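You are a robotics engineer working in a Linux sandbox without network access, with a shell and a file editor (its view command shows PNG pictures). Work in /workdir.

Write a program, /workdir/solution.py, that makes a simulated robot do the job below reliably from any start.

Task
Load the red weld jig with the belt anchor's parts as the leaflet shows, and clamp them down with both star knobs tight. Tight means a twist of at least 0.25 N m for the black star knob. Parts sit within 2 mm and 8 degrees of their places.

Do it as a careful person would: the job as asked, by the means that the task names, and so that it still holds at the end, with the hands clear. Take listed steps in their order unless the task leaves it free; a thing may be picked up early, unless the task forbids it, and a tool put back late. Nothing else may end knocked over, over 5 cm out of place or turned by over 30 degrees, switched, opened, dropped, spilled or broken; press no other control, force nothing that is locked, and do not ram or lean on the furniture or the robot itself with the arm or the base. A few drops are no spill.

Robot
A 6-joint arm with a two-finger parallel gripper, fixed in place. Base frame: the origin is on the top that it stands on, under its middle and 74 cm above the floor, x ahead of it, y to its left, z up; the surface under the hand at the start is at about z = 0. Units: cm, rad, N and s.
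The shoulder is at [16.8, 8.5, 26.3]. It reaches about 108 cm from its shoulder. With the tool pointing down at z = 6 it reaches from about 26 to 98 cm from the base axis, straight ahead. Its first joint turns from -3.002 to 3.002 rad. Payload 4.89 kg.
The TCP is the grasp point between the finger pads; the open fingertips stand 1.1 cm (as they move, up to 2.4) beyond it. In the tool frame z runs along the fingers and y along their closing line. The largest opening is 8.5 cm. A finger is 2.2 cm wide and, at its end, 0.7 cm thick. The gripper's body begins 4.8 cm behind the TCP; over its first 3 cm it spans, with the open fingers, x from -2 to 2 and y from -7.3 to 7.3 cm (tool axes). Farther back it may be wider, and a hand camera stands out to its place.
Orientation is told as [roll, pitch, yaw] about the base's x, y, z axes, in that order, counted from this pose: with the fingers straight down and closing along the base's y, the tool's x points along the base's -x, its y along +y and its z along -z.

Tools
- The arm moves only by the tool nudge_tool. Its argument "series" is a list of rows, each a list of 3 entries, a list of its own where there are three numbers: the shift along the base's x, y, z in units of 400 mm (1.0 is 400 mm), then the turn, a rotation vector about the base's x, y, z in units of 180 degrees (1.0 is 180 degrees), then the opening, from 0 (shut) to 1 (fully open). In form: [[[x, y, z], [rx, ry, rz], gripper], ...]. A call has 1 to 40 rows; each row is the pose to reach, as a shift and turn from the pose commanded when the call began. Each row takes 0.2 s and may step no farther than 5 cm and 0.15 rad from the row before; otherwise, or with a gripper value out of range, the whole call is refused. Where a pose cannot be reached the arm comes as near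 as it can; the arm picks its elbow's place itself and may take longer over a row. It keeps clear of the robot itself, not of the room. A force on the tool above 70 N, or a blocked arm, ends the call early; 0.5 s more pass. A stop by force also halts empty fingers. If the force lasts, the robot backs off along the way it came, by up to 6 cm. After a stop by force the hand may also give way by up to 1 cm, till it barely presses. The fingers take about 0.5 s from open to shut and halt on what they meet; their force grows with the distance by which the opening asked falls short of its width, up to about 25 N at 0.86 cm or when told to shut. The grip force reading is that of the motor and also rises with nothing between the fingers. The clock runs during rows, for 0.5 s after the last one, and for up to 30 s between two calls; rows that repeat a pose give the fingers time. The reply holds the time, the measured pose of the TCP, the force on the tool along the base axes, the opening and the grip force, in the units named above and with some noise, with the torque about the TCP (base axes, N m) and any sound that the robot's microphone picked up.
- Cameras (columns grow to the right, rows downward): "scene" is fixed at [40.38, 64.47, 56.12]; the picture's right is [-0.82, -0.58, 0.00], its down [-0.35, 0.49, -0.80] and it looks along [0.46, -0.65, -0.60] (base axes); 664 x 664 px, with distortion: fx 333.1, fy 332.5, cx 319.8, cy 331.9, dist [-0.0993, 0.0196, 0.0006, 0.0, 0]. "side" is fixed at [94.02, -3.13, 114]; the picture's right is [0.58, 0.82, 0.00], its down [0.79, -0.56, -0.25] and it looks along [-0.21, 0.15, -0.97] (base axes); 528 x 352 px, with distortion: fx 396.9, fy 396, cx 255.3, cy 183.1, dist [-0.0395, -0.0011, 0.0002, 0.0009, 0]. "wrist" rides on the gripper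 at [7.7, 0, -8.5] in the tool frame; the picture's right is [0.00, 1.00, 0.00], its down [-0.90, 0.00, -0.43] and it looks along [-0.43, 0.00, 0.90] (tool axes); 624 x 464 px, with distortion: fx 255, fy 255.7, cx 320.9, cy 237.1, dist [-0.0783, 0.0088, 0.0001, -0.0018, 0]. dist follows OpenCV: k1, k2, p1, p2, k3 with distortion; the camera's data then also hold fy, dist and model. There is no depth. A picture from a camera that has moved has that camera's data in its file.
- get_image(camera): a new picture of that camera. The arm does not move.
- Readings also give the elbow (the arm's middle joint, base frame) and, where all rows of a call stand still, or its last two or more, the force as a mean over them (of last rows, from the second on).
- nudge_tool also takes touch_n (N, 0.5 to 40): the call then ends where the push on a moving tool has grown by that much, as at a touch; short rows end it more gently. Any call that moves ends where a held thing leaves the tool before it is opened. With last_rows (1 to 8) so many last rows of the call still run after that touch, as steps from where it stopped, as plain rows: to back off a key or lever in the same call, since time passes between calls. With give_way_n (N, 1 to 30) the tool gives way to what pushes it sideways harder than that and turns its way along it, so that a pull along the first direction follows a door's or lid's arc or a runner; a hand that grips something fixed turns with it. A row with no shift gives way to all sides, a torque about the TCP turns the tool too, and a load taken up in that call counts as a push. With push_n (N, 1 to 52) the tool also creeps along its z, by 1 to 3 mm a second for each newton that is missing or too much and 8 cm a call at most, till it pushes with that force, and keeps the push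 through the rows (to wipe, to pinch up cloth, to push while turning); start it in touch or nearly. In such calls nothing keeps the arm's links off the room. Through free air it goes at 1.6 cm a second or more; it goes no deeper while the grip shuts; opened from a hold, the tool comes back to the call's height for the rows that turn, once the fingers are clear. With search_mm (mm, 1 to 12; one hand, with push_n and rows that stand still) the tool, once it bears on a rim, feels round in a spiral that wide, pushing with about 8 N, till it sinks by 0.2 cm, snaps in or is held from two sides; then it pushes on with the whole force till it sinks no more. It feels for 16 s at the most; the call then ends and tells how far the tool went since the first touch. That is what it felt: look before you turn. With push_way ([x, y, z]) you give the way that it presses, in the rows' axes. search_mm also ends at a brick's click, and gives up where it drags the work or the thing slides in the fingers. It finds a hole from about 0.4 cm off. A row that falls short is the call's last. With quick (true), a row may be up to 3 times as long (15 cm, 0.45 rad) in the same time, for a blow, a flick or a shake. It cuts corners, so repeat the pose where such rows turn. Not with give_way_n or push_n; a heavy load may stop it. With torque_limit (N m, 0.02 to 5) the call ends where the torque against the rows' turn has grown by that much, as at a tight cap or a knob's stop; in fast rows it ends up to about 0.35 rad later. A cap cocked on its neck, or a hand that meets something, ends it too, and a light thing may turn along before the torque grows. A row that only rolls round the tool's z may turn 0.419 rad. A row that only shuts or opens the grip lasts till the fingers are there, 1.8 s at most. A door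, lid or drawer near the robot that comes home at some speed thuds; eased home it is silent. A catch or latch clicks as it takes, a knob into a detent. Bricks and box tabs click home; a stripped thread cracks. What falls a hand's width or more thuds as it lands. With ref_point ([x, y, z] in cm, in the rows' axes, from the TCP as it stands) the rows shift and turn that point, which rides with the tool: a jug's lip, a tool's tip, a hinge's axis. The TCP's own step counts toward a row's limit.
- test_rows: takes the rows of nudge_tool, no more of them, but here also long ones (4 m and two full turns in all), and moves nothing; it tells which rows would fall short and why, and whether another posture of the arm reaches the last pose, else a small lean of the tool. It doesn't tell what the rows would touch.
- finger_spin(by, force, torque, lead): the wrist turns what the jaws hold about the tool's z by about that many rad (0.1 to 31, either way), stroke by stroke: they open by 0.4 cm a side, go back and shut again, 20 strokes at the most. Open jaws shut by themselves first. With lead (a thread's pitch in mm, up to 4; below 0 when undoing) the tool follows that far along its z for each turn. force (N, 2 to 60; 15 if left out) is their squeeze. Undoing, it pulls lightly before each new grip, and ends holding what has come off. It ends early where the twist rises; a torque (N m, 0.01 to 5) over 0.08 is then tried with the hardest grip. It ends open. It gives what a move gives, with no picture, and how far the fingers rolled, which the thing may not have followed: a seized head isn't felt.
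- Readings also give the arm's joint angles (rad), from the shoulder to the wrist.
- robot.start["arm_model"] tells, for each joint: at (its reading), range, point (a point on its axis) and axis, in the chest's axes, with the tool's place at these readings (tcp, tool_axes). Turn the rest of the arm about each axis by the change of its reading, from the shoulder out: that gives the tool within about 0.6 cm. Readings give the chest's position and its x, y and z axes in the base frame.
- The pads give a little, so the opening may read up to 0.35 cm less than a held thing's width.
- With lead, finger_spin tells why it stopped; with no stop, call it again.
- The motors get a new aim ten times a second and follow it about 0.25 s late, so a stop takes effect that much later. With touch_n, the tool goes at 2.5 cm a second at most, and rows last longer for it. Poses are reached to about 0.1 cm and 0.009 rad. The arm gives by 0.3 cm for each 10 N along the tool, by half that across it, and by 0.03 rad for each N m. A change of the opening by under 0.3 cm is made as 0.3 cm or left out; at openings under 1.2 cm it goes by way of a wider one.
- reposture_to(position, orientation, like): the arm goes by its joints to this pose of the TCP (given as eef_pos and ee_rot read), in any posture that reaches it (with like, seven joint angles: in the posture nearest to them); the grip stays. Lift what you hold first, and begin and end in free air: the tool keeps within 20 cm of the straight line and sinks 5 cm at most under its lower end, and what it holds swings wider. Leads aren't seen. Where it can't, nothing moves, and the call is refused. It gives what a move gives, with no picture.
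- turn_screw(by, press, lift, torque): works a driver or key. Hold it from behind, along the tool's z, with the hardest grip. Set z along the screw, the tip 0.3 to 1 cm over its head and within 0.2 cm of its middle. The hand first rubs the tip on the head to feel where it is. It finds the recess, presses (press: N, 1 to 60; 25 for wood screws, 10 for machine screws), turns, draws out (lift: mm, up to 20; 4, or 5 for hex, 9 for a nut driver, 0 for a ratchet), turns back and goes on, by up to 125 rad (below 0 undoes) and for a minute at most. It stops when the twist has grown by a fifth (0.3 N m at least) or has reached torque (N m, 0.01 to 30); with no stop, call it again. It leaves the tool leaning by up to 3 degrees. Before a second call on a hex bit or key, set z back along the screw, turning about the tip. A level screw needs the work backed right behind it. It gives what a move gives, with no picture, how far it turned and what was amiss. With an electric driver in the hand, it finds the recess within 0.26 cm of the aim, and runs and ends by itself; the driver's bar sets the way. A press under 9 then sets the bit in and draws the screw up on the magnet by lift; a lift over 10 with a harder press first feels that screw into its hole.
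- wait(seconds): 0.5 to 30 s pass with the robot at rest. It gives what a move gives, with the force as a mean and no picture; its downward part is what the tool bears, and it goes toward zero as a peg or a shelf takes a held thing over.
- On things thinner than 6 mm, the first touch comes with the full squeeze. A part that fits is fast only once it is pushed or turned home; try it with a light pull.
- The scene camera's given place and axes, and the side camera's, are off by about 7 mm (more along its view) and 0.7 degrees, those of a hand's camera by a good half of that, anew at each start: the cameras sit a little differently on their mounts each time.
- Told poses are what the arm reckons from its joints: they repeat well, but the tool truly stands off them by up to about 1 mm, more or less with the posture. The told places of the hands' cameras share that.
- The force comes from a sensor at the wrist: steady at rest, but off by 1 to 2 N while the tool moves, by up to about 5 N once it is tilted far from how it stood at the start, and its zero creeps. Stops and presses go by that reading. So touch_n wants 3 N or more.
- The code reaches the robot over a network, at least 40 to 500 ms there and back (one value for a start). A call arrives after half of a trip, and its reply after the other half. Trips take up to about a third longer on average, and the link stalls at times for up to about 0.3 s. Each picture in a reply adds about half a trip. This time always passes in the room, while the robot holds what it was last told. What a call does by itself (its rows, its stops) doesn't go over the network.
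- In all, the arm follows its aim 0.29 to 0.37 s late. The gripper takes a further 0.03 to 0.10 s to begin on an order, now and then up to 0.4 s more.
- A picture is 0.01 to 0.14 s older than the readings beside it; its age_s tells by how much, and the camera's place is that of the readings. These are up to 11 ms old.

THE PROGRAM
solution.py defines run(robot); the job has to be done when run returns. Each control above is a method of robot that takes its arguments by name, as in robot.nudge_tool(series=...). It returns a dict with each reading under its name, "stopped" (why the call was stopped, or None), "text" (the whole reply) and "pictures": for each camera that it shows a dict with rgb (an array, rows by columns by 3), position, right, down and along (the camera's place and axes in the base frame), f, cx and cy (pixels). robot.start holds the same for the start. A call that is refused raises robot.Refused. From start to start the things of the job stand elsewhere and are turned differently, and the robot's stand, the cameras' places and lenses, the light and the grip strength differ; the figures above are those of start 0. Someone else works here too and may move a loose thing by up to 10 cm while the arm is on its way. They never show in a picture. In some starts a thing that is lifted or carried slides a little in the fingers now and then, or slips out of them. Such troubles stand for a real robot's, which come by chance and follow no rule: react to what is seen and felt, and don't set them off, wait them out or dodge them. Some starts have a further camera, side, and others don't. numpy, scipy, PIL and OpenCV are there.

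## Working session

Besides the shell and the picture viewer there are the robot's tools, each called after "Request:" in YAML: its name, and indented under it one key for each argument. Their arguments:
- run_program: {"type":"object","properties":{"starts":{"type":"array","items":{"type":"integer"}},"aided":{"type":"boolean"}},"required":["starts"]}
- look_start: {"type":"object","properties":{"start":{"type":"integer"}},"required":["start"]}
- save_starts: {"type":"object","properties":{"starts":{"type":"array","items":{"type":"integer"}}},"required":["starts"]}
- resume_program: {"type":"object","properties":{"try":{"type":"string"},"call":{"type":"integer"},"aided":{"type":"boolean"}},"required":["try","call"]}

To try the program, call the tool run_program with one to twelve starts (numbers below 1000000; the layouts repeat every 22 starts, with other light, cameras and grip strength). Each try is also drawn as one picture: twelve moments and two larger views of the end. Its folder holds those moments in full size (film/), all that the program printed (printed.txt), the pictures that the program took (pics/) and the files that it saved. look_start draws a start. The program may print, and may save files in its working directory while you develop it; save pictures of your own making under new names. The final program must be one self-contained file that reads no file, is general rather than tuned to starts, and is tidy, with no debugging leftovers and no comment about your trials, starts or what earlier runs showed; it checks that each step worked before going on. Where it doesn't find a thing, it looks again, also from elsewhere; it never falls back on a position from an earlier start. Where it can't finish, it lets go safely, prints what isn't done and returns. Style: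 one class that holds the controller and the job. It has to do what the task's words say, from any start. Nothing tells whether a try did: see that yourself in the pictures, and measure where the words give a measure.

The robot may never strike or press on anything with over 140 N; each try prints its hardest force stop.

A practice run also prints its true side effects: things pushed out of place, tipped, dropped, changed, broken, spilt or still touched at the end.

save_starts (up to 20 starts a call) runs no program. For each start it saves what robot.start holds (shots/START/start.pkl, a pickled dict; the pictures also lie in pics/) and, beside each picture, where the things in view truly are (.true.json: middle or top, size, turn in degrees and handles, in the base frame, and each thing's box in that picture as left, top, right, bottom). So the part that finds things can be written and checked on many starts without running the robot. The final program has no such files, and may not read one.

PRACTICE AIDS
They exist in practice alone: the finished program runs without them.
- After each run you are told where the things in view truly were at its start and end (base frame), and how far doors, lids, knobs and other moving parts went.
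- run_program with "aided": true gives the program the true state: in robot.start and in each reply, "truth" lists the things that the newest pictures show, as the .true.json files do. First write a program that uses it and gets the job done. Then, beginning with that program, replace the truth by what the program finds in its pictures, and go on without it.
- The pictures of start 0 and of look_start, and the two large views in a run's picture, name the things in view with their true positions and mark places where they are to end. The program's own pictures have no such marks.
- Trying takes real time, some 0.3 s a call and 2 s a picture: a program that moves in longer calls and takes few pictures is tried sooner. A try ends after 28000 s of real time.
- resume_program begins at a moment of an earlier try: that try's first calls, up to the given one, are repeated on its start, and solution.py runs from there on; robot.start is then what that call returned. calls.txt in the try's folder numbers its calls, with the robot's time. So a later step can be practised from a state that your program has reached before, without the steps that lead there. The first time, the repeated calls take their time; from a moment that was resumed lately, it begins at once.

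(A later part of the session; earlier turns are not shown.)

```bash
cd /workdir/dev && cat src/20_models.py src/30_arm.py
```

```text
# ----------------------------------------------------------------------------------------------
# The jig, the parts and the leaflet's plan (the jig's x runs along the channel, y to the back)
# ----------------------------------------------------------------------------------------------

SHEET = 0.25
BORE = 0.5
SIDES = (-1, 1)


def pin(x, y, z0, z1, radius=0.45):
    return [rod(x, y, radius, z0, z1 - 0.65), rod(x, y, radius, z1 - 0.65, z1, 0.16)]


def jig_shape():
    solids = [box(-15, 15, -10, 8.8, 0, 1.6), box(-4.4, 4.4, -2, 2, 1.6, 3),
              box(-4.8, 4.8, -9.1, -6.9, 1.6, 1.63)]
    for s in SIDES:
        solids += [box(s * 5.2, s * 8.8, 3.2, 7, 1.6, 3), box(s * 8.3, s * 10.5, -9.1, -7.1, 1.6, 5.8),
                   *pin(s * 2.6, 0, 3, 9), *pin(s * 7.6, 0, 1.6, 4.7), *pin(s * 11.2, 0, 1.6, 5.05),
                   *pin(s * 7, 5.4, 3, 5.05), rod(s * 9.4, -5.5, 0.39, 1.6, 8.15),
                   rod(s * 9.4, -8, 0.28, 5.8, 7.2),
                   rod(s * 13.6, -8.6, 0.61, 1.6, 1.75), rod(s * 13.6, 7.4, 0.61, 1.6, 1.75)]
    return shape(solids, step=0.5)


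def channel_shape(length, width, height, holes):
    x, y = length / 2, width / 2
    walls = [box(-x, x, s * y, s * (y - SHEET), SHEET, height) for s in SIDES]
    return shape([box(-x, x, -y, y, 0, SHEET), *walls],
                 [(s * at, 0, BORE, 0, SHEET) for at in holes for s in SIDES])


def angle_shape(width, back, front):
    x = width / 2
    return shape([box(-x, x, back, front, 0, SHEET), box(-x, x, back, back + SHEET, SHEET, 4.04)],
                 [(0, 0, BORE, 0, SHEET)])


def knob_shape():
    lobe = [(0, 0, 0), (1.26, -0.73, 0), (2.03, -0.19, 0), (2.03, 0.19, 0), (1.26, 0.73, 0)]
    lobes = [prism(apply(pose(yaw=k * np.pi / 3), lobe)[:, :2], 1.3, 2.5) for k in range(6)]
    return shape([rod(0, 0, 0.9, 0, 1.3), *lobes])


JIG = jig_shape()
BENCH = box(-70, 70, -24.5, 50.5, -0.01, 0)
LEAFLET = shape([bar([(0, 0.25), (15.15, 26.5), (15.4, 26.35), (0.25, 0.1)], -21, 21)], step=1)
EASEL = shape([bar([(-0.2, 0), (15.1, 26.5), (15.5, 26.5), (19.3, 0)], -21, 21)], step=1)
TOP_EDGE = pose(0, 15.27, 26.42) @ tilt(-np.pi / 6)
STAND = shape([box(-21, 15.1, -21.5, 13, 6.8, 10.3), rod(0, 0, 14, 0, 6.8), rod(6, 0, 7.7, 10.3, 34)], step=1)
SHAPES = {
    "block": shape([box(-3.1, 3.1, -2.2, 2.2, 0, 1.4)], [(s * 1.8, 0, 0.47, 0, 1.4) for s in SIDES]),
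    "channel": channel_shape(26, 5.6, 2.78, (2.6, 7.6, 11.2)),
    "bracket": angle_shape(4.36, -2.55, 1.78),
    "doubler": channel_shape(10, 5, 4.25, (2.6,)),
    "bulkhead": angle_shape(4.86, -1.4, 1.385),
    "tube": shape([rod(0, 0, 1, 0, 4)], [(0, 0, 0.46, 0, 4)]),
    "nut": shape([box(-0.93, 0.93, -0.93, 0.93, 0, 0.9)], [(0, 0, 0.47, 0, 0.9)], step=0.2),
    "plate": channel_shape(10, 5, 1.45, (2.6,)),
    "strap": shape([bar([(-3.5, 0), (3.6, 0), (3.6, 0.55), (1.7, 1.38), (-3.5, 1.38)], -1.1, 1.1)],
                   [(0, 0, 0.43, 0, 1.38), (0, -2.5, 0.32, 0, 1.38)]),
    "knob": knob_shape(),
}
TUBE_TOP = shape([rod(0, 0, 1, 3.9, 4)])
COLOURS = {"block": "copper", "bracket": "yellow", "strap": "yellow", "channel": "steel",
           "doubler": "steel", "plate": "steel", "tube": "steel", "bulkhead": "black", "nut": "black",
           "knob": "black"}
REPEATS = {"block": 2, "channel": 2, "doubler": 2, "plate": 2, "nut": 4, "knob": 6, "tube": 24,
           "bracket": 1, "bulkhead": 1, "strap": 1}
PEGBOARD = shape([box(-100, 100, 50.7, 56, 0, 53)], step=2.5)
POLE = shape([rod(-14, -14.5, 8, 10.3, 120, sides=8)], step=3)

# The leaflet's steps in their order: each part with its place in the jig.
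PLAN = [
    *[("block", pose(s * 9.4, 0, 1.6)) for s in SIDES],
    ("channel", pose(0, 0, 3)),
    *[("bracket", pose(s * 7, 5.4, 3)) for s in SIDES],
    ("doubler", pose(0, 0, 3.25)),
    *[("bulkhead", pose(s * 7.6, 0, 3.25, -s * np.pi / 2)) for s in SIDES],
    *[("tube", pose(s * 2.6, 0, 3.5)) for s in SIDES],
    *[("nut", pose(s * x, y, 3.25)) for x, y in ((11.2, 0), (7, 5.4)) for s in SIDES],
    ("plate", pose(0, 0, 7.5)),
    *[("strap", pose(s * 9.4, -5.5, 5.8)) for s in SIDES],
    *[("knob", pose(s * 9.4, -5.5, 7.2)) for s in SIDES],
]
# Heights in the jig at which a part on its way down meets a pin's tip or an edge.
ENTRIES = {"block": (5.05, 4.7), "channel": (9, 5.05), "bracket": (5.8, 5.05), "doubler": (9, 5.8),
           "bulkhead": (5.8, 4.7), "tube": (9,), "nut": (5.05,), "plate": (9,), "strap": (8.15, 7.2),
           "knob": (8.15,)}


def pinch(line, middle, width, depths=(2.2,), slides=(), skew=0.0, cost=0.0):
    """Two faces to hold a part by: their normal, the point between them and their distance.

    depths (below the part's top) and slides (along the faces) tell where the pads may go; skew is
    how far askew the fingers may close and still turn the part square to them.
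    """
    return Record(line=np.array(line, float), middle=np.array(middle, float), width=width, depths=depths,
                  slides=(0, *slides), skew=skew, cost=cost)


def heading(yaw):
    return np.array([np.cos(yaw), np.sin(yaw), 0])


def channel_pinches(width, height, depths, slides):
    walls = [pinch(Y, (0, s * (width - SHEET) / 2, height / 2), SHEET, (min(height - 0.5, 2.2),), slides, 1.0, 1.0)
             for s in SIDES]
    return [pinch(Y, (0, 0, height / 2), width, depths, slides, 0.6), *walls, pinch(Z, (0, 0, height / 2), height)]


def angle_pinches(width, back, front, depths):
    return [pinch(Y, (0, back + SHEET / 2, 2), SHEET, depths, (1.3,), 1.0),
            pinch(Z, (0, (back + front) / 2, SHEET / 2), SHEET, skew=1.0),
            pinch(X, (0, back + 0.3, 0.3), width, (1.5, 3.0), cost=3.0)]


X, Y, Z = np.eye(3)
PINCHES = {
    "block": [pinch(Y, (0, 0, 0.7), 4.4, (1.15,), (1, 2), 0.6), pinch(X, (0, 0, 0.7), 6.2, (1.15,), (1,), 0.6, 0.2),
              pinch(Z, (0, 0, 0.7), 1.4, skew=1.0)],
    "channel": channel_pinches(5.6, 2.78, (2.0, 1.0), ()),
    "bracket": angle_pinches(4.4, -2.55, 1.8, (1.0, 2.2)),
    "doubler": channel_pinches(5.0, 4.25, (1.4, 2.5), (2, 3.6)),
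    "bulkhead": angle_pinches(4.9, -1.4, 1.4, (2.0, 1.2)),
    "tube": [pinch(heading(k * np.pi / 12), (0, 0, 2), 2.0, (1.9,)) for k in range(12)],
    "nut": [pinch(line, (0, 0, 0.45), 1.86, (0.7,), (0.5,), 0.8) for line in (X, Y)],
    "plate": channel_pinches(5.0, 1.45, (1.15,), (2, 3.6)),
    "strap": [pinch(X, (0, -0.4, 0.7), 2.2, (1.1,), (1.2, 2.2), 1.0), pinch(Y, (0, 0.05, 0.5), 7.1, (1.2,), (), 0.2, 1.5),
              pinch(Z, (0, -0.8, 0.69), 1.38, skew=1.0)],
    "knob": [*[pinch(heading((k + 0.5) * np.pi / 3), (0, 0, 1.9), 3.7, (1.5,), (), 0.6) for k in range(3)],
             *[pinch(heading(k * np.pi / 3), (0, 0, 1.9), 4.06, (1.5,), cost=4.0) for k in range(3)]],
}
# How a toppled part can lie: its own direction that points down, and the turns it takes to right it.
TOPPLES = {
    "block": [(X, 1), (Y, 1)],
    "tube": [(X, 1)],
    "nut": [(X, 1)],
    "strap": [(X, 1), (-X, 1), (-Y, 1), (Z, 2)],
    "bracket": [(X, 1), (-X, 1), (-Y, 2), (unit(3.75 * Y + 4.1 * Z), 3)],
    "bulkhead": [(X, 1), (-X, 1), (-Y, 2), (unit(3.75 * Y + 2.55 * Z), 3)],
    "knob": [(unit(1.3 * Y - 0.95 * Z), 1), (Y, 1), (Z, 2)],
    **{kind: [(X, 1), (Y, 2), (Z, 2)] for kind in ("channel", "doubler", "plate")},
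}
REVERSIBLE = ("block", "tube", "nut")


def grounded(kind, place):
    """The part's pose, turned as given, with its middle over the origin and its lowest point at z = 0."""
    corners = apply(place, SHAPES[kind].corners)
    return shifted(place, -np.array([*(corners.min(0) + corners.max(0))[:2] / 2, corners[:, 2].min()]))


def lying(kind, down):
    """The pose in which the part rests with this direction of its own pointing down."""
    axis = np.cross(down, -UP) if abs(down[2]) < 0.99 else X
    return grounded(kind, twist([0, 0, 0, *unit(axis) * np.arccos(-down[2])]))


@lru_cache(maxsize=None)
def rests(kind):
    """Every way the part can lie, as (its direction that points down, turns from upright)."""
    yaws = np.arange(REPEATS[kind]) * 2 * np.pi / REPEATS[kind]
    return [(-Z, 0), *[(Z, 0)] * (kind in REVERSIBLE),
            *[(apply(pose(yaw=yaw), down), count) for down, count in TOPPLES[kind] for yaw in yaws]]


def turns_to_right(kind, place):
    return max(rests(kind), key=lambda rest: -rest[0] @ place[2, :3])[1]


def levelled(kind, place, down):
    """The part's pose on the bench after the least turn that makes this direction of its own point down."""
    axis = np.cross(place[:3, :3] @ down, -UP)
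    return grounded(kind, twist([0, 0, 0, *unit(axis) * np.arcsin(min(norm(axis), 1))]) @ place)


def is_perched(kind, place):
    """Whether the part lies on something other than the bare bench."""
    level = max(-down @ place[2, :3] for down, _ in rests(kind))
    return level < 0.99 or apply(place, SHAPES[kind].corners)[:, 2].min() > 0.6
# ----------------------------------------------------------------------------------------------
# The arm and the hand
# ----------------------------------------------------------------------------------------------

SHOULDER = np.array([6.0, 0.0, 26.3])
UPPER_ARM, FOREARM, WRIST_LINK, WRIST_OFFSET, HAND_LENGTH = 42.5, 39.2, 9.97, 13.4, 24.2
JOINT_LOW = np.array([-2.9, -1.6, 0.14, -1.1, 0.45, -2.98])
JOINT_HIGH = np.array([2.9, 1.9, 2.78, 4.7, 2.7, 2.98])
POINT_DOWN = np.diag([-1.0, 1.0, -1.0, 1.0])
FULL_GAP = 8.5


def arm_axes(turn):
    return np.array([np.cos(turn), np.sin(turn), 0]), np.array([-np.sin(turn), np.cos(turn), 0])


def arm_chain(joints):
    """The elbow, the forearm's end and the wrist's centre (in the arm's plane), and the tool."""
    out, left = arm_axes(joints[0])
    slope = joints[1] + joints[2]
    droop = slope - joints[3]
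    link = np.cos(droop) * out - np.sin(droop) * UP
    elbow = SHOULDER + UPPER_ARM * (np.sin(joints[1]) * out + np.cos(joints[1]) * UP)
    end = elbow + FOREARM * (np.sin(slope) * out + np.cos(slope) * UP)
    wrist = end + WRIST_OFFSET * left + WRIST_LINK * link
    z = np.cos(joints[4]) * left - np.sin(joints[4]) * (np.cos(droop) * UP + np.sin(droop) * out)
    x = -link * np.cos(joints[5]) - np.cross(z, link) * np.sin(joints[5])
    tool = np.eye(4)
    tool[:3] = np.column_stack([x, np.cross(z, x), z, wrist + HAND_LENGTH * z])
    return elbow, end, wrist, tool


def joints_for(tool, limited=True):
    """The joint angles for a pose of the tool, or None if it is out of reach."""
    x, z = tool[:3, 0], tool[:3, 2]
    wrist = tool[:3, 3] - HAND_LENGTH * z - SHOULDER
    radius = np.hypot(wrist[0], wrist[1])
    if limited and radius < WRIST_OFFSET + 4:
        return None
    turn = np.arctan2(wrist[1], wrist[0]) - np.arcsin(min(WRIST_OFFSET / radius, 1))
    out, left = arm_axes(turn)
    droop = np.arctan2(-z @ out, -z[2])
    link = np.cos(droop) * out - np.sin(droop) * UP
    ahead, height = (wrist - WRIST_LINK * link) @ out, wrist[2] - WRIST_LINK * link[2]
    bend = (ahead ** 2 + height ** 2 - UPPER_ARM ** 2 - FOREARM ** 2) / (2 * UPPER_ARM * FOREARM)
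    elbow = np.arccos(np.clip(bend, -1, 1))
    lift = np.arctan2(ahead, height) - np.arctan2(FOREARM * np.sin(elbow),
                                                  UPPER_ARM + FOREARM * np.cos(elbow))
    joints = np.array([turn, lift, elbow, lift + elbow - droop, np.arccos(np.clip(z @ left, -1, 1)),
                       np.arctan2(link @ tool[:3, 1], -link @ x)])
    if limited and not ((joints > JOINT_LOW) & (joints < JOINT_HIGH)).all():
        return None
    return joints


def arm_spheres(joints):
    """Centres and radii of spheres that cover the arm from the shoulder to the flange."""
    elbow, end, wrist, tool = arm_chain(joints)
    left, z = arm_axes(joints[0])[1], tool[:3, 2]
    corner, heel = end + WRIST_OFFSET * left, end + 1.5 * unit(end - elbow)
    links = [(SHOULDER + 13.8 * left, elbow + 13.8 * left, 5.2, 12), (elbow + 17.5 * left, elbow, 6.0, 4),
             (elbow, end, 4.1, 12), (heel, heel, 5.0, 1), (end - 2.5 * left, corner, 4.2, 5),
             (corner + 0.25 * (corner - wrist), wrist, 4.2, 4), (wrist - 2.5 * z, wrist + 10 * z, 4.2, 6)]
    return (np.vstack([np.linspace(a, b, count) for a, b, _, count in links]),
            np.concatenate([np.full(count, radius) for _, _, radius, count in links]))


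def fingertip(gap):
    """How far the fingertips stand beyond the TCP at this opening."""
    return np.sqrt(5.75 ** 2 - (gap / 2 - 0.55) ** 2) - 3.35


@lru_cache(maxsize=None)
def hand_shape(gap):
    """The gripper and its camera in the tool's frame; the first two solids are the pads."""
    y, tip = gap / 2, fingertip(gap)
    swing = 0.8 * (1 - gap / FULL_GAP) - 0.13
    knuckle_y, knuckle_z = 3.06 + 3.18 * np.cos(swing), -8.35 + 3.18 * np.sin(swing)
    links = [
        (1.1, [(y, tip), (y + 0.7, tip), (y + 0.7, tip - 3.75), (y, tip - 3.75)]),
        (0.75, [(y + 0.7, tip - 0.6), (y + 1.3, tip - 1.3), (y + 1.45, tip - 3.9), (y + 0.7, tip - 3.9)]),
        (1.35, [(y + 0.2, tip - 3.8), (y + 1.5, tip - 3.8), (y + 3.1, tip - 4.6), (y + 3.1, tip - 5.6),
                (y + 0.2, tip - 5.0)]),
        (1.95, [(y + 0.15, tip - 4.3), (y + 1.35, tip - 4.3), (2.2, -8), (0.6, -7.5)]),
        (1.35, [(y + 2, tip - 4.7), (y + 3.1, tip - 4.7), (knuckle_y + 0.8, knuckle_z),
                (knuckle_y, knuckle_z - 0.8), (3, -9)])]
    solids = [bar([(s * a, b) for a, b in profile], -half, half) for half, profile in links for s in SIDES]
    solids += [box(-3.4, 3.4, -4, 4, -14, -6.4), box(3.4, 10, -2.4, 2.4, -12.5, -7)]
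    return shape(solids, step=0.6)
```

```bash
cd /workdir/dev && cat src/50_plan.py
```

```text
# ----------------------------------------------------------------------------------------------
# Planning moves and grips
# ----------------------------------------------------------------------------------------------

LEANS = sorted({s * lean for lean in (0, 0.15, 0.3, 0.42, 0.54, 0.66, 0.78, 0.9, 1.02) for s in SIDES})
DETOUR = 2.0
STAND_OFF = 9.0
HOVER = 11.0
LEEWAY = 2.4
EDGE_RISE = 5.0


def obstacle(body, place):
    """A body at its place, ready for distance tests."""
    points = apply(place, np.vstack([body.points, body.corners]))
    return Record(points=points, planes=body.planes @ inv(place), low=points.min(0), high=points.max(0))


def clearance(one, others, enough):
    """The distance of one obstacle from the others, or enough if it is more."""
    least = enough
    for other in others:
        if (other.low - enough < one.high).all() and (one.low - enough < other.high).all():
            for a, b in ((one, other), (other, one)):
                near = a.points[((a.points > b.low - enough) & (a.points < b.high + enough)).all(1)]
                if len(near):
                    least = min(least, distance(b.planes, near).min())
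    return least


def hand_at(tool, gap):
    return obstacle(hand_shape(round(gap, 1)), tool)


def ball_distance(thing, centres):
    """The distance of each point from a convex obstacle."""
    planes = thing.planes[0]
    sides = centres @ planes[:, :3].T + planes[:, 3]
    lengths = sides.max(1)
    beside = (distance(thing.planes, centres - lengths[:, None] * planes[sides.argmax(1), :3]) > 0.01) & (lengths < 10)
    lengths[beside] = cdist(centres[beside], thing.points).min(1, initial=np.inf)
    return lengths


def leeway(tool, room, things=()):
    """The arm's distance from the furniture at this pose; zero if it cannot go there."""
    joints = joints_for(tool)
    if joints is None or any(separation(tool, other) < 2.5 for other in room.shunned):
        return 0.0
    centres, radii = arm_spheres(joints)
    hand = apply(tool, hand_shape(FULL_GAP).corners)
    heights = centres[:, 2] - radii
    low = np.nonzero(heights[:38] < 12)[0]
    if (heights.min() < 3.5 or (distance(room.stand.planes, centres[16:]) - np.minimum(radii[16:], 4.2)).min() < 4.3
            or (cdist(hand, centres[:28]) - radii[:28]).min() < 4.3
            or (len(low) and any((cdist(thing.points, centres[low]) - radii[low]).min() < 2 for thing in (room.fixed[-1], *things)))):
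        return 0.0
    return min((ball_distance(thing, centres) - radii).min() for thing in room.furniture)


def is_free(tool, gap, room, things, held=None, margin=1.2):
    """Whether arm, hand and held part keep the margin from everything at this pose."""
    if leeway(tool, room, things) < LEEWAY + margin:
        return False
    movers = [hand_at(tool, gap)] + ([obstacle(SHAPES[held.kind], tool @ held.hold)] if held else [])
    margin = max(margin, 0.3)
    return all(mover.low[2] > margin and clearance(mover, room.fixed + things, margin) >= margin
               for mover in movers)


def straight(start, goal, step=3.0):
    """Poses along a straight line; the last is the goal."""
    turn, shift = rotation_vector(goal @ inv(start)), (goal - start)[:3, 3]
    count = int(max(norm(shift) / step, norm(turn) / 0.1)) + 1
    return [moved(start, np.array([*shift, *turn]) * share, start[:3, 3]) for share in np.arange(1, count + 1) / count]


def swing(start, goal):
    """Poses along an even motion of all joints; the last is the goal."""
    first, last = joints_for(start, False), joints_for(goal, False)
    fine = [arm_chain(joints)[3] for joints in np.linspace(first, last, 17)]
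    count = int(16 * max(max(norm((a - b)[:3, 3]) / 4.2, norm(rotation_vector(a @ inv(b))) / 0.135)
                         for a, b in zip(fine, fine[1:]))) + 1
    return [arm_chain(joints)[3] for joints in np.linspace(first, last, count + 1)[1:-1]] + [goal]


def raised(tool, height, outward=0.0):
    out = unit(tool[:3, 3] * [1, 1, 0] - SHOULDER * [1, 1, 0])
    return shifted(tool, UP * max(height - tool[2, 3], 0) + outward * out)


def straight_wrist(tool):
    """The tool's pose with the arm as it is, but without the wrist's sideways bend."""
    joints = joints_for(tool, False)
    return arm_chain([*joints[:4], np.pi / 2, joints[5]])[3]


def way_up(start, room):
    """Poses that rise above all things and draw the arm away from furniture that it stands near."""
    path = [start]
    while path[-1][2, 3] < 48:
        steps = [shifted(path[-1], [*aside, 1.5]) for aside in sorted(product((0, -1.5, 1.5), repeat=2), key=norm)]
        path.append(max(steps, key=lambda tool: min(leeway(tool, room) or -np.inf, LEEWAY + 3)))
    return path


def route(start, goal, gap, room, things, held):
    """A free way between two poses, or None."""
    def at_an_end(tool):
        return min(separation(tool, start), separation(tool, goal)) < 1.5

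    sidesteps = sorted([*product((0, 8, -8), repeat=2), (-16, -16)], key=norm)
    for margin, height, (leave, arrive), bent in product((2.0, 1.2, 0.1), (0, 17, 24, 32, 42), sidesteps, (True, False)):
        first, last = raised(start, height, leave), raised(goal, height, arrive)
        if joints_for(last) is None or (height and joints_for(first) is None) or (height < 24 and not bent):
            continue
        stops = [first, last] if bent else [first, straight_wrist(first), straight_wrist(last), last]
        path = [*straight(start, first), *(tool for leg in zip(stops, stops[1:]) for tool in swing(*leg)),
                *straight(last, goal)]
        if all(at_an_end(tool) or is_free(tool, gap, room, things, held, margin) for tool in path):
            return path
    return None


@lru_cache(maxsize=None)
def leaning_pad(width, depth, lean):
    """The tool's pose that centres the pads' lowest depth over the origin, their lowest edge at z = 0."""
    tool = tilt(0, lean) @ POINT_DOWN
    x, back = np.meshgrid(np.linspace(-1.1, 1.1, 23), np.linspace(0, 3, 31))
    pad = apply(tool, np.column_stack([x.ravel(), 0 * x.ravel(), fingertip(width) - back.ravel()]))
    lowest = pad[:, 2].min()
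    return shifted(tool, [-pad[pad[:, 2] < lowest + depth, 0].mean(), 0, -lowest])


def grips(kind, place):
    """The ways to take a part where it lies, the likeliest first."""
    top = apply(place, SHAPES[kind].corners)[:, 2].max()
    upright = place[2, 2] > 0.9
    options = []
    for faces in PINCHES[kind]:
        if abs(place[2, :3] @ faces.line) > 0.1:
            continue
        depths = faces.depths if upright else sorted({min(depth, top - 0.2) for depth in (0.8, 1.1, 1.5, 2.2)})[::-1]
        slides = {s * slide for slide in (faces.slides if upright else (0, 0.5, 1, 1.6, 2.5)) for s in SIDES}
        skews = [skew for skew in np.arange(-5, 6) * 0.2 if abs(skew) < faces.skew + 0.01]
        for (rank, depth), slide, lean, skew in product(enumerate(depths), sorted(slides), LEANS, skews):
            cost = faces.cost + 0.1 * rank + 0.3 * bool(slide) + 0.2 * abs(slide) + 2 * abs(lean) + 0.3 * bool(lean)
            options.append((cost + DETOUR * bool(skew) + 1.5 * abs(skew), faces, depth, slide, lean, skew))
    for cost, faces, depth, slide, lean, skew in sorted(options, key=lambda option: option[0]):
        line = place[:3, :3] @ faces.line
        middle = apply(place, faces.middle) + slide * np.cross(UP, line)
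        for flip in (0, np.pi):
            frame = pose(*middle[:2], max(top - depth, 0.2), np.arctan2(-line[0], line[1]) + flip)
            hold, squared = (inv(frame @ pose(yaw=yaw) @ leaning_pad(faces.width, depth, lean)) @ place
                             for yaw in (skew, 0))
            yield Record(kind=kind, hold=hold, squared=squared, width=faces.width, skew=skew, cost=cost)


def contact_area(grip):
    """How much of the less covered pad lies on the part."""
    x, back = np.meshgrid(np.linspace(-1.05, 1.05, 15), np.linspace(0.07, 3, 21))
    pads = [np.column_stack([x.ravel(), np.full(x.size, s * (grip.width / 2 - 0.1)), fingertip(grip.width) - back.ravel()])
            for s in SIDES]
    return 0.022 * min((distance(SHAPES[grip.kind].planes, apply(inv(grip.squared), pad)) < 0).sum() for pad in pads)


def way_down(grip, place):
    """How the tool stands as it sets the part down at the origin, if toppled then nearer to upright."""
    left = turns_to_right(grip.kind, place)
    best = Record(tool=grounded(grip.kind, place) @ inv(grip.squared), cost=30.0 * (left > 0), rights=False)
    area = contact_area(grip) if left else 1
    down, line = -place[2, :3], grip.squared[1, :3]
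    for goal, count in rests(grip.kind):
        angle = np.arccos(np.clip(goal @ down, -1, 1))
        if count < left and abs(goal @ line) < 0.1 and angle < 2.45 and area > 0.25:
            turned = place @ twist([0, 0, 0, *unit(np.cross(goal, down)) * min(angle, 1.7)])
            tool = grounded(grip.kind, turned) @ inv(grip.squared)
            corners = apply(tool, hand_shape(round(grip.width, 1)).corners)
            fall = max(0.15 - corners[:, 2].min(), 0.7 - corners[32:, 2].min(), 0)
            lean = np.arccos(np.clip(-tool[2, 2], -1, 1))
            cost = 3 * count + 6 * fall + 2 * lean + 3 * max(lean - 0.8, 0) + 1.5 / area
            if fall < 1.2 and lean < 0.96 and cost < best.cost:
                best = Record(tool=shifted(tool, UP * fall), cost=cost, rights=True)
    return best if area > 0.25 else None


def way_out(grip, part, room, things):
    """How the hand best comes to a loose part and leaves with it: opening, direction, cost."""
    tool = part.place @ inv(grip.hold)
    spare = leeway(tool, room, things)
    if spare < LEEWAY:
        return None
    near, body, perched = room.fixed + things, SHAPES[part.kind], is_perched(part.kind, part.place)
    itself = obstacle(body, part.place)
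    shut = clearance(hand_at(tool, grip.width), near, 0.8)
    span = grip.width / np.cos(grip.skew) + 2.2 * np.tan(abs(grip.skew))
    if part.kind in ("nut", "knob"):
        span = min(span, 2 * norm(body.corners[:, :2], axis=1).max())
    for play, margin in ((1.8, 0.15), (1.3, 0.15), (0.9, 0.15), *[(0.6, -0.03)] * int(perched)):
        gap = min(span + play, FULL_GAP)
        hand = hand_at(tool, gap)
        if min(shut, hand.low[2] + 0.05, clearance(hand, near, 0.2), clearance(hand, [itself], 0.3) - 0.1) < margin:
            continue
        for way in (UP,) if perched else (-tool[:3, 2], UP):
            if not is_free(shifted(tool, way * STAND_OFF), gap, room, things):
                continue
            steps = [way * length for length in (0, 1, 2, 3, 4.5, 6.5)]
            hands = min(clearance(hand_at(shifted(tool, step), gap), near, 0.8) for step in steps)
            load = min(clearance(obstacle(body, shifted(part.place, step)), near, 0.3) for step in steps)
            if hands >= margin and load >= clearance(itself, near, 0.3) - (0.4 if perched else 0.02):
                return Record(gap=gap, way=way, cost=1.8 - play + 2 * (0.8 - min(shut, hands)) + 2 * max(4.5 - spare, 0))
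    return None


def way_in(grip, target, room, things):
    """How the held part best goes to its place in the jig: its pose there, the opening to let go with, cost."""
    repeats = REPEATS[grip.kind]
    places = [target @ pose(yaw=2 * np.pi * k / repeats) for k in range(repeats)]
    tools = [place @ inv(grip.hold) for place in places]
    if grip.skew or (grip.kind == "knob" and tools[0][2, 2] > -0.99):
        return None
    best = None
    for place, tool in sorted(zip(places, tools), key=lambda each: abs(joints_for(each[1], False)[5])):
        turn = 0.05 * abs(joints_for(tool, False)[5])
        if (best and turn >= best.cost) or any(
                leeway(shifted(tool, UP * rise), room, things) < LEEWAY + 1.0 for rise in (0, HOVER - place[2, 3])):
            continue
        for play in (1.2, 0.7):
            gap, spare = min(grip.width + play, FULL_GAP), 0.5
            for rise, opening in ((0, gap), (0, grip.width), (1, gap), (2.5, gap), (4.5, gap)):
                if spare > 0.12:
                    spare = clearance(hand_at(shifted(tool, UP * rise), opening), room.fixed + things, spare)
            cost = 0.5 * (1.2 - play) + 2 * (0.5 - spare) + turn
            if spare > 0.12 and (best is None or cost < best.cost):
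                best = Record(place=place, gap=gap, cost=cost)
    return best


def free_grip(part, tool, itself, near):
    """The grip with the hand about at this pose, centred on what lies between the pads, and its merit."""
    grid = np.mgrid[-1.35:1.4:0.45, -4.2:4.2:0.1, -0.2:2.7:0.2].reshape(3, -1).T
    inside = grid[distance(itself.planes, apply(tool, grid)) < 0]
    if len(inside) < 10:
        return Record(merit=-np.inf)
    low, high = inside[:, 1].min() - 0.05, inside[:, 1].max() + 0.05
    width, tool = min(high - low, FULL_GAP - 0.6), tool @ pose(0, (low + high) / 2)
    tool = tool @ pose(z=2.3 - fingertip(width))
    bite = min(2.3 - inside[(abs(inside[:, 1] - side) < 0.2) & (abs(inside[:, 0]) < 1), 2].min(initial=3) for side in (low, high))
    askew = min(np.arccos(min(abs(part.place[:3, :3] @ faces.line @ tool[:3, 1]), 1)) for faces in PINCHES[part.kind])
    hands = [hand_at(shifted(tool, UP * rise), width + 0.6) for rise in (0, 2)]
    spare = min(hands[0].low[2], clearance(hand_at(tool, width), near, 0.4),
                *(min(clearance(hand, near, 0.4), 1.5 * clearance(hand, [itself], 0.4)) for hand in hands))
    lever = norm((tool @ pose(z=fingertip(width)))[:2, 3] - apply(part.place, sketch(part.kind).middle)[:2])
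    merit = min(spare, bite - 0.2, 0.7 - askew) + 0.08 * min(bite, 1.5) - 0.2 * askew - 0.15 * tool[2, 2] - 0.02 * lever
    hold = inv(tool) @ part.place
    return Record(kind=part.kind, hold=hold, squared=hold, width=width, skew=0.01, cost=-merit, merit=merit)


def fishing_grip(part, room, things):
    """A grip, however shallow or askew, that gets a part off the things that it has fallen on, or None."""
    lines, chance = sketch(part.kind), np.random.default_rng(len(room.shunned))
    itself, middle = obstacle(SHAPES[part.kind], part.place), apply(part.place, lines.middle)
    near = [thing for thing in room.fixed + things if cdist(thing.points, [middle]).min() < 15]

    def rated(x):
        tool = pose(*middle + x[:3], x[3]) @ tilt(*np.clip(x[4:], -0.7, 0.7)) @ POINT_DOWN
        return (free_grip(part, tool, itself, near) if leeway(tool, room) > LEEWAY else Record(merit=-np.inf)), x

    swarm = [*map(rated, chance.normal([0, 0, 2, 0, 0, 0], [0.15 * lines.size] * 3 + [3, 0.3, 0.3], (900, 6)))]
    for step in np.geomspace(0.25, 0.05, 9):
        swarm += [rated(x) for _, parent in sorted(swarm, key=lambda each: -each[0].merit)[:20]
                  for x in chance.normal(parent, step * np.array([1, 1, 1, 0.7, 0.5, 0.5]), (7, 6))]
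    for grip, _ in sorted(swarm, key=lambda each: -each[0].merit)[:300:3]:
        grip.lift = grip.merit > 0.1 and way_out(grip, part, room, things)
        if grip.lift:
            grip.direct, grip.down = False, Record(tool=grounded(part.kind, part.place) @ inv(grip.hold))
            return grip
    return None


def choose_grip(part, target, room, things):
    """The best grip for a part; one that cannot go straight into the jig costs a detour."""
    if is_perched(part.kind, part.place):
        return fishing_grip(part, room, things)
    best, left, downs = None, turns_to_right(part.kind, part.place), {}
    for grip in grips(part.kind, part.place):
        if best and grip.cost + 3 * left >= best.cost - 0.2:
            break
        if grip.squared.tobytes() not in downs:
            downs[grip.squared.tobytes()] = way_down(grip, part.place)
        grip.down = downs[grip.squared.tobytes()]
        if not grip.down or (best and grip.cost + grip.down.cost >= best.cost):
            continue
        grip.lift = way_out(grip, part, room, things)
        if grip.lift:
            entry = None if left or target is None else way_in(grip, target, room, things)
            grip.direct = entry is not None
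            grip.cost += grip.lift.cost + (entry.cost if entry else DETOUR * (not grip.skew) + grip.down.cost)
            if best is None or grip.cost < best.cost:
                best = grip
    return best


def make_room(jig=None, leaflet=None):
    """The things that stay where they are, as far as they are known."""
    stand, furniture = obstacle(STAND, np.eye(4)), [obstacle(POLE, np.eye(4))]
    furniture += [obstacle(body, place) for body, place in ((PEGBOARD, jig), (EASEL, leaflet)) if place is not None]
    return Record(stand=stand, furniture=furniture, shunned=[],
                  fixed=[stand, *furniture] + ([] if jig is None else [obstacle(JIG, jig)]))


def descent(kind, place):
    """The part's poses in the jig's frame from above down to its seat, in short steps where it may touch."""
    steps, height, seat = [], HOVER, place[2, 3] - 0.12
    while height > seat:
        aside = 0.12 if kind == "bracket" and height > 5.5 else 0.0
        steps.append(shifted(place, [0, aside, height - place[2, 3]]))
        wary = height < seat + 0.7 or any(-0.6 < height - entry < 0.65 for entry in ENTRIES[kind])
        height -= 0.15 if wary else 0.45
    return [*steps, shifted(place, -0.12 * UP)]


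def parking_spots(grip, origin, jig, room, things):
    """Tool poses that set the held part down on a free spot in easy reach, the best first."""
    body, near = SHAPES[grip.kind], room.fixed + things
    corners = apply(grip.down.tool @ grip.hold, body.corners) * [1, 1, 0]
    middle = (corners.min(0) + corners.max(0)) / 2
    size = norm(corners - middle, axis=1).max()
    spots = apply(jig, [(x, y, 0) for x in range(-46, 47, 2) for y in range(-16, 15, 2)])
    spare = cdist(spots[:, :2], np.vstack([thing.points[::3, :2] for thing in near])).min(1)
    radius = norm(spots[:, :2] - SHOULDER[:2], axis=1)
    costs = (0.5 * np.maximum(6 + size - spare, 0) + 0.1 * np.maximum(abs(radius - 58) - 18, 0)
             + 0.02 * norm((spots - origin)[:, :2], axis=1))
    gap = min(grip.lift.gap + 1, FULL_GAP)
    for k in np.argsort(costs):
        if spare[k] > min(size, 3.5) + 1.0 and 32 < radius[k] < 86:
            for turn in (0, 0.5, -0.5, 1.0, -1.0, 1.6, -1.6, 2.3, -2.3, 3.1):
                tool = pose(*spots[k], turn) @ shifted(grip.down.tool, -middle)
                if (clearance(obstacle(body, tool @ grip.hold), near, 1.0) >= 1.0 and leeway(tool, room, things) > LEEWAY + 2.0
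                        and is_free(shifted(tool, UP * STAND_OFF), FULL_GAP, room, things)
                        and all(clearance(hand_at(shifted(tool, UP * rise), gap), near, 1.0) >= 1.0 for rise in (0, 3, 6))):
                    yield tool


def settled(kind, place):
    """The pose in which a part that is let go like this comes to rest on the bench."""
    down, count = max(rests(kind), key=lambda rest: -rest[0] @ place[2, :3])
    level, middle = levelled(kind, place, down), apply(place, SHAPES[kind].corners).mean(0)
    return pose(*middle[:2]) @ grounded(kind, level if count else pose(yaw=yaw_of(level)))


def choose_parking(grip, origin, target, jig, room, things):
    """The tool's pose that sets the held part down where the next grip gets it on, at worst where it lay."""
    spots = list(islice(parking_spots(grip, origin, jig, room, things), 10))
    for tool in spots:
        place = settled(grip.kind, tool @ grip.hold)
        again = choose_grip(Record(kind=grip.kind, place=place), target, room, things)
        if again and (again.direct or again.down.rights or target is None):
            return tool
    return spots[0] if spots else grip.source @ inv(grip.hold)


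def swept(start, goal, things):
    """For each thing, whether the leaflet would come too near it on its way from one place to another."""
    easels = [obstacle(EASEL, place) for place in (start, *straight(start, goal))]
    gaps = [[clearance(easel, [thing], 1.5) for easel in easels] for thing in things]
    return [min(each) < each[0] - 0.1 for each in gaps]


def leaflet_places(leaflet, jig, tools, things):
    """Places for the leaflet that leave room for the first of these tool poses, the best first."""
    hands, fixed, rated = [hand_at(tool, FULL_GAP) for tool in tools], make_room(jig).fixed, []
    for *shift, yaw in product(range(-32, 33, 4), (0, 3, 6, 9), (0, 0.2, -0.2, 0.4, -0.4)):
        place = shifted(leaflet, jig[:3, :2] @ shift) @ pose(yaw=yaw)
        room, easel = make_room(jig, place), obstacle(EASEL, place)
        spares = (min(leeway(tool, room) - LEEWAY, clearance(hand, [easel], 4.0)) for tool, hand in zip(tools, hands))
        if abs((inv(jig) @ place)[0, 3]) < 45 and (spare := next(spares)) > 1.0 and not any(swept(leaflet, place, fixed)):
            crowding = np.maximum(3.5 - np.array([spare, *spares]), 0).sum()
            rated.append((crowding + 0.08 * separation(place, leaflet) + 4 * sum(swept(leaflet, place, things)), place))
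    return [place for _, place in sorted(rated, key=lambda each: each[0])]


def plan_carry(start, goal, jig, margin):
    """The tool's poses that take the leaflet by its top edge from one place to another, or None."""
    places, bare = [start, *straight(start, goal, 0.7)], make_room(jig)
    rooms = [(place, make_room(jig, place)) for place in (start, goal, *places[5::5])]
    board, options = [obstacle(LEAFLET, np.eye(4))], []
    for along, lean, flip in product(range(-12, 13, 4), LEANS, (0, np.pi)):
        hold = TOP_EDGE @ pose(along, 0, -2, flip) @ leaning_pad(0.3, 2, lean)
        if (all(is_free(shifted(place @ hold, UP * EDGE_RISE), FULL_GAP, room, [], None, margin) for place, room in rooms[:2])
                and clearance(hand_at(hold, 0.3), board, 0.1) > -0.05
                and all(is_free(place @ hold, FULL_GAP, bare, [], None, margin) for place, _ in rooms)):
            spare = min(leeway(place @ hold, room) for place, room in rooms)
            if spare > LEEWAY + margin:
                options.append((0.1 * abs(along) + abs(lean) + 3 * max(3.5 - spare, 0), hold))
    return [place @ min(options, key=lambda option: option[0])[1] for place in places] if options else None
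```

```bash
cd /workdir/dev && sed -n 1,290p src/60_job.py
```

```text
# ----------------------------------------------------------------------------------------------
# The controller and the job
# ----------------------------------------------------------------------------------------------

SURVEY = ((-36, 8), (-30, -10), (0, -10), (30, -10), (36, 8), (0, 8))
OUTSKIRTS = ((-48, -12), (-45, 22), (-25, 12), (0, -20), (25, 12), (45, 22), (48, -12), (-32, 36), (32, 36))
ALL_ROUND = np.arange(12) * np.pi / 6
STEEP = (0.1, -0.1, 0.3, -0.3, 0.5, -0.5, 0.7, -0.7)
OBLIQUE = (-0.35, -0.2, -0.5, 0, 0.7, -0.7, 0.5, 0.2)
TOUCH = 8.0
TRIES = 20
PITCH, TIGHT = 0.125, 0.5
# Sideways offsets in the jig's axes with which a part feels for its way in: across the channel first, then all round.
WIGGLES = [radius * heading(np.radians(angle))[:2] for radius, angles in (
    (0, [0]), (0.14, [270, 90]), (0.27, [270, 90]), (0.14, [150, 330, 210, 30]),
    (0.25, [180, 0, 120, 300, 240, 60, 150, 330, 210, 30])) for angle in angles]


class Trouble(Exception):
    """The job cannot go on."""


class Setback(Trouble):
    """A step did not work, but may be begun anew."""


class JigLoader:
    """Finds the parts with the hand's camera and loads them into the jig one by one."""

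    def __init__(self, robot):
        self.robot = robot
        self.reading = robot.start
        self.told_mount = inv(self.tool) @ camera_pose(robot.start["pictures"]["wrist"])
        self.mount = self.told_mount
        self.gap = FULL_GAP
        self.jig = self.leaflet = self.leaflet_home = self.tint = self.held = None
        self.room = make_room()
        self.loose, self.loaded, self.lost, self.doubted = [], [], [], []

    # Moving

    @property
    def tool(self):
        frame = pose(*self.reading["eef_pos"])
        frame[:3, :3] = Rotation.from_euler("xyz", self.reading["ee_rot"]).as_matrix()
        return frame @ POINT_DOWN

    def things(self, but=None):
        return [obstacle(SHAPES[part.kind], part.place) for part in self.loose + self.loaded if part is not but]

    def follow(self, path, aim=None, **guard):
        """Runs the tool through the poses; tells whether it came to the last one.

        aim is the pose that was last commanded, needed where a contact holds the tool off it.
        """
        opening = 0.0 if self.held else self.gap / FULL_GAP
        for first in range(0, len(path), 40):
            stretch = path[first:first + 40]
            start = self.tool if aim is None else [aim, *path][first]
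            rows = [[((step - start)[:3, 3] / 40).tolist(), (rotation_vector(step @ inv(start)) / np.pi).tolist(),
                     opening] for step in stretch]
            self.reading = self.robot.nudge_tool(series=rows, **guard)
            if self.held and (self.reading["finger_gap"] < 0.1 or "left the tool" in str(self.reading["stopped"])):
                self.lose()
            if self.reading["stopped"] or norm((self.tool - stretch[-1])[:3, 3]) > 0.5:
                return False
        return True

    def move(self, path, aim=None):
        """Follows a path that should be free; if the arm is stopped, it backs off and shuns that pose."""
        start = self.tool
        if not self.follow([*path, path[-1]], aim):
            reached = np.argmin([separation(step, self.tool) for step in path])
            self.room.shunned.append(path[min(reached + 1, len(path) - 1)])
            back = [start, *path[:reached]][:-4:-1]
            self.follow([*straight(self.tool, back[0]), *back[1:]])
            raise Setback("the arm stopped on its way")

    def set_gap(self, gap):
        self.gap = gap
        self.follow([self.tool])

    def travel(self, goal, gap=None):
        """Goes to a pose by a free way."""
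        widest = self.held.width if self.held else max(self.gap, gap or 0)
        path = route(self.tool, goal, widest, self.room, self.things(), self.held)
        if path is None:
            self.room.shunned.append(goal)
            raise Setback("there is no free way")
        self.gap = gap or self.gap
        self.move(path)

    # Looking

    def fixtures(self):
        return [(JIG, self.jig), (EASEL, self.leaflet), (STAND, np.eye(4))]

    def look(self):
        picture = self.robot.get_image(camera="wrist")["pictures"]["wrist"]
        tool = camera_pose(picture) @ inv(self.told_mount)
        view = make_view(picture, tool, self.mount, self.reading["finger_gap"])
        if self.leaflet is not None:
            read_bench(view, self.tint, self.jig, self.fixtures())
        return view

    def look_at(self, point, span, yaws=ALL_ROUND, leans=STEEP):
        """A view of the point from this far, or None if the arm can't get one."""
        now, options = joints_for(self.tool, False), []
        blockers = [thing.planes for thing in (self.room.stand, *self.room.furniture)]
        for yaw, (rank, lean) in product(yaws, enumerate(leans)):
            tool = pose(yaw=yaw) @ tilt(0, lean) @ POINT_DOWN
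            tool = shifted(tool, point - apply(tool @ self.mount, span * unit(np.array([0, -0.2, 1]))))
            options.append((0.15 * abs(joints_for(tool, False) - now).sum() + 0.25 * rank, tool))
        things = self.things()
        free = (tool for _, tool in sorted(options, key=lambda option: option[0])
                if is_free(tool, FULL_GAP, self.room, things, margin=2.0)
                and not any(hidden(planes, point[None] + UP, (tool @ self.mount)[:3, 3])[0] for planes in blockers))
        for tool in islice(free, 3):
            with suppress(Setback):
                self.travel(tool, FULL_GAP)
                return self.look()
        return None

    def find_bench(self):
        """Finds the jig and the leaflet from high up."""
        self.room.shunned.clear()
        self.move(way_up(self.tool, self.room))
        for turn in (0, -0.3, 0.3, -0.7, 0.6, -1.1):
            self.travel(pose(*SHOULDER[:2], 0, turn) @ pose(54, -8, 56) @ tilt(0, 0.3) @ POINT_DOWN)
            overview = self.look()
            self.tint = wood_tint(overview)
            self.jig = find_jig(overview, self.tint)
            self.leaflet = None if self.jig is None else find_leaflet(overview, self.jig @ pose(0, 19), self.tint)
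            if self.leaflet is not None:
                self.room = make_room(self.jig, self.leaflet)
                return overview
        raise Setback("the jig and its leaflet are not in sight")

    def survey(self):
        """Fits the camera's mount to views of the jig from all sides, and finds the parts."""
        views = [self.find_bench()]
        yaws = sorted(yaw_of(self.jig) + np.arange(4) * np.pi / 2,
                      key=lambda yaw: joints_for(pose(*self.jig[:2, 3], 18, yaw) @ POINT_DOWN, False)[5])
        middle = apply(self.jig, [0, -1, 2])
        views += filter(None, (self.look_at(middle, 27, (yaw, yaw - 0.3, yaw + 0.3), (0, 0.2, -0.2)) for yaw in yaws))
        self.fit_mount(views)
        bench = list(filter(None, (self.look_at(apply(self.jig, [*spot, 0]), 38) for spot in SURVEY)))
        self.fit_mount(views + bench)
        for view in bench:
            read_bench(view, self.tint, self.jig, self.fixtures())
        self.loose = find_parts(bench, self.missing(), [], toppled=False)

    def fit_mount(self, views):
        mount, jig, support = calibrate(views, self.mount, self.jig)
        if support < 0.4:
            raise Setback("the views of the jig do not agree")
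        self.mount, self.jig = mount, jig
        for view in views:
            view.camera = view.tool @ self.mount
        self.leaflet = fit_place(views, LEAFLET, self.leaflet, (10, 7, 5, 4, 3, 2, 2), spread=(2, 2, 0.1))[0]
        self.room = make_room(self.jig, self.leaflet)

    def missing(self):
        """The kinds of the parts whose places are not known."""
        kinds = [kind for kind, _ in PLAN]
        for part in self.loose + self.loaded + [self.held] * bool(self.held):
            kinds.remove(part.kind)
        return kinds

    def forget(self, parts):
        """Notes that these parts have to be sought anew, first round the places where they were."""
        self.loose = [other for other in self.loose if not any(other is part for part in parts)]
        self.lost += [(part.kind, part.place[:3, 3], is_perched(part.kind, part.place)) for part in parts]

    def forget_gone(self, view, but=None):
        """Forgets the parts that the view no longer shows, each place once only; tells whether there were any."""
        gone = [part for part in self.loose
                if part is not but and all(norm((part.place - place)[:3, 3]) > 1 for place in self.doubted)
                and is_gone(view, part, [other for other in self.loose if other is not part])]
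        self.doubted += [part.place for part in gone]
        self.forget(gone)
        return bool(gone)

    def covers(self, parts=()):
        return [(JIG, self.jig), *((SHAPES[part.kind], part.place) for part in [*self.loaded, *parts])]

    def seek_on_bench(self, kind, spot):
        """Seeks the missing parts on the bench round a spot, from two sides."""
        first = self.look_at(spot, 29, leans=OBLIQUE)
        if first:
            across = yaw_of(self.tool @ POINT_DOWN) + np.linspace(1.3, 2 * np.pi - 1.3, 9)
            views = [first, *filter(None, [self.look_at(spot, 29, across, OBLIQUE)])]
            for view in views:
                self.forget_gone(view)
            self.loose += find_parts(views, self.missing(), self.loose, toppled=True)

    def seek_fallen(self, kind, spot):
        """Seeks a missing part round a spot from four sides, also on top of other things."""
        sides = yaw_of(self.jig) + np.add.outer(np.arange(4) * np.pi / 2, [0, 0.4, -0.4])
        views = list(filter(None, (self.look_at(spot + 3 * UP, 27, yaws, OBLIQUE) for yaws in sides)))
        if len(views) > 1:
            near = [part for part in self.loose if norm(part.place[:3, 3] - spot) < 25]
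            place, merit = find_fallen(views, kind, spot, self.covers(near))
            if merit > SURE_FALLEN and is_perched(kind, place):
                self.loose.append(Record(kind=kind, place=place))
            else:
                self.loose += find_parts(views, self.missing(), self.loose, toppled=True)

    def search(self, kind, around, fell=False):
        """Looks round a point, then over the bench and the jig, till a missing part of this kind shows."""
        around, known = around * [1, 1, 0], [part for part in self.loose if part.kind == kind]
        steps = [(self.seek_on_bench, apply(self.jig, [*spot, 0])) for spot in SURVEY + OUTSKIRTS]
        steps += [(self.seek_fallen, apply(self.jig, [s * 8, 0, 0])) for s in SIDES]
        first = [(seek, around) for seek in (self.seek_on_bench, self.seek_fallen)[::-1 if fell else 1]]
        for seek, spot in first + sorted(steps, key=lambda step: norm(step[1] - around)):
            if kind not in self.missing() or any(part.kind == kind and all(part is not old for old in known) for part in self.loose):
                return
            seek(kind, spot)

    def find_lost(self):
        while self.lost:
            self.search(*self.lost[0])
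            del self.lost[0]

    # The leaflet, where it stands in the arm's way

    def sight_leaflet(self):
        """Finds the leaflet anew, near the place where it should be."""
        for yaws in (ALL_ROUND, *np.split(ALL_ROUND, 4)):
            view = self.look_at(apply(self.leaflet, [0, 0, 6]), 44, yaws)
            place = view and find_leaflet(view, self.leaflet, self.tint)
            if place is not None:
                self.leaflet, self.room = place, make_room(self.jig, place)
                return
        raise Setback("the leaflet is not in sight")

    def carry_leaflet(self, path):
        """Pinches the leaflet's top edge and carries it along the path, just off the bench."""
        self.travel(shifted(path[0], UP * EDGE_RISE), FULL_GAP)
        if self.follow([*straight(self.tool, path[0], 0.5), path[0]], touch_n=TOUCH):
            self.set_gap(0.0)
            self.follow([self.tool] * 2)
            self.follow([*(shifted(tool, UP * 0.6) for tool in path), *[path[-1]] * 2], touch_n=2 * TOUCH)
            place = self.tool @ inv(path[0]) @ self.leaflet
            self.leaflet = pose(*place[:2, 3], 0, yaw_of(place))
            self.room = make_room(self.jig, self.leaflet)
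            self.set_gap(FULL_GAP)
        self.follow(straight(self.tool, shifted(self.tool, UP * EDGE_RISE), 1.0))
        self.sight_leaflet()

    def clear_leaflet(self, tool):
        """Moves the leaflet out of the way of a tool pose; if parts stand in its own way, tells those instead."""
        self.sight_leaflet()
        bare, things = make_room(self.jig), self.things()
        grips = [(part, choose_grip(part, None, bare, [])) for part in self.loose]
        tools = [tool, *(part.place @ inv(grip.hold) for part, grip in grips if grip)]
        for goal in leaflet_places(self.leaflet, self.jig, tools, things):
            path = plan_carry(self.leaflet, goal, self.jig, 0.6)
            if path:
                in_the_way = list(compress(self.loose, swept(self.leaflet, goal, things)))
                if not in_the_way:
                    self.leaflet_home = self.leaflet if self.leaflet_home is None else self.leaflet_home
                    self.carry_leaflet(path)
                return in_the_way
        raise Trouble("the leaflet stands in the way and cannot be moved")

    def return_leaflet(self):
        """Puts the leaflet back if it has been moved."""
        if self.leaflet_home is None:
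            return
        self.sight_leaflet()
        if separation(self.leaflet, self.leaflet_home) > 2:
            path = plan_carry(self.leaflet, self.leaflet_home, self.jig, 0.1)
            if path and not any(swept(self.leaflet, self.leaflet_home, self.things())):
                self.carry_leaflet(path)
        if separation(self.leaflet, self.leaflet_home) > 3:
            raise Setback("the leaflet is not back in its place")

    # Taking and setting down

    def best_pick(self, parts, target=None):
        """Of these parts the one that is best to take, with its grip, or None."""
        plans = [(part, choose_grip(part, target, self.room, self.things(but=part))) for part in parts]
        return min((plan for plan in plans if plan[1]), key=lambda plan: plan[1].cost, default=None)

    def plan_pick(self, kind, target):
        """The part of this kind that is best to take, else one that is in the way, with its grip."""
        if not any(part.kind == kind for part in self.loose):
            self.search(kind, self.jig[:3, 3])
        parts = [part for part in self.loose if is_perched(part.kind, part.place)][:1]
```

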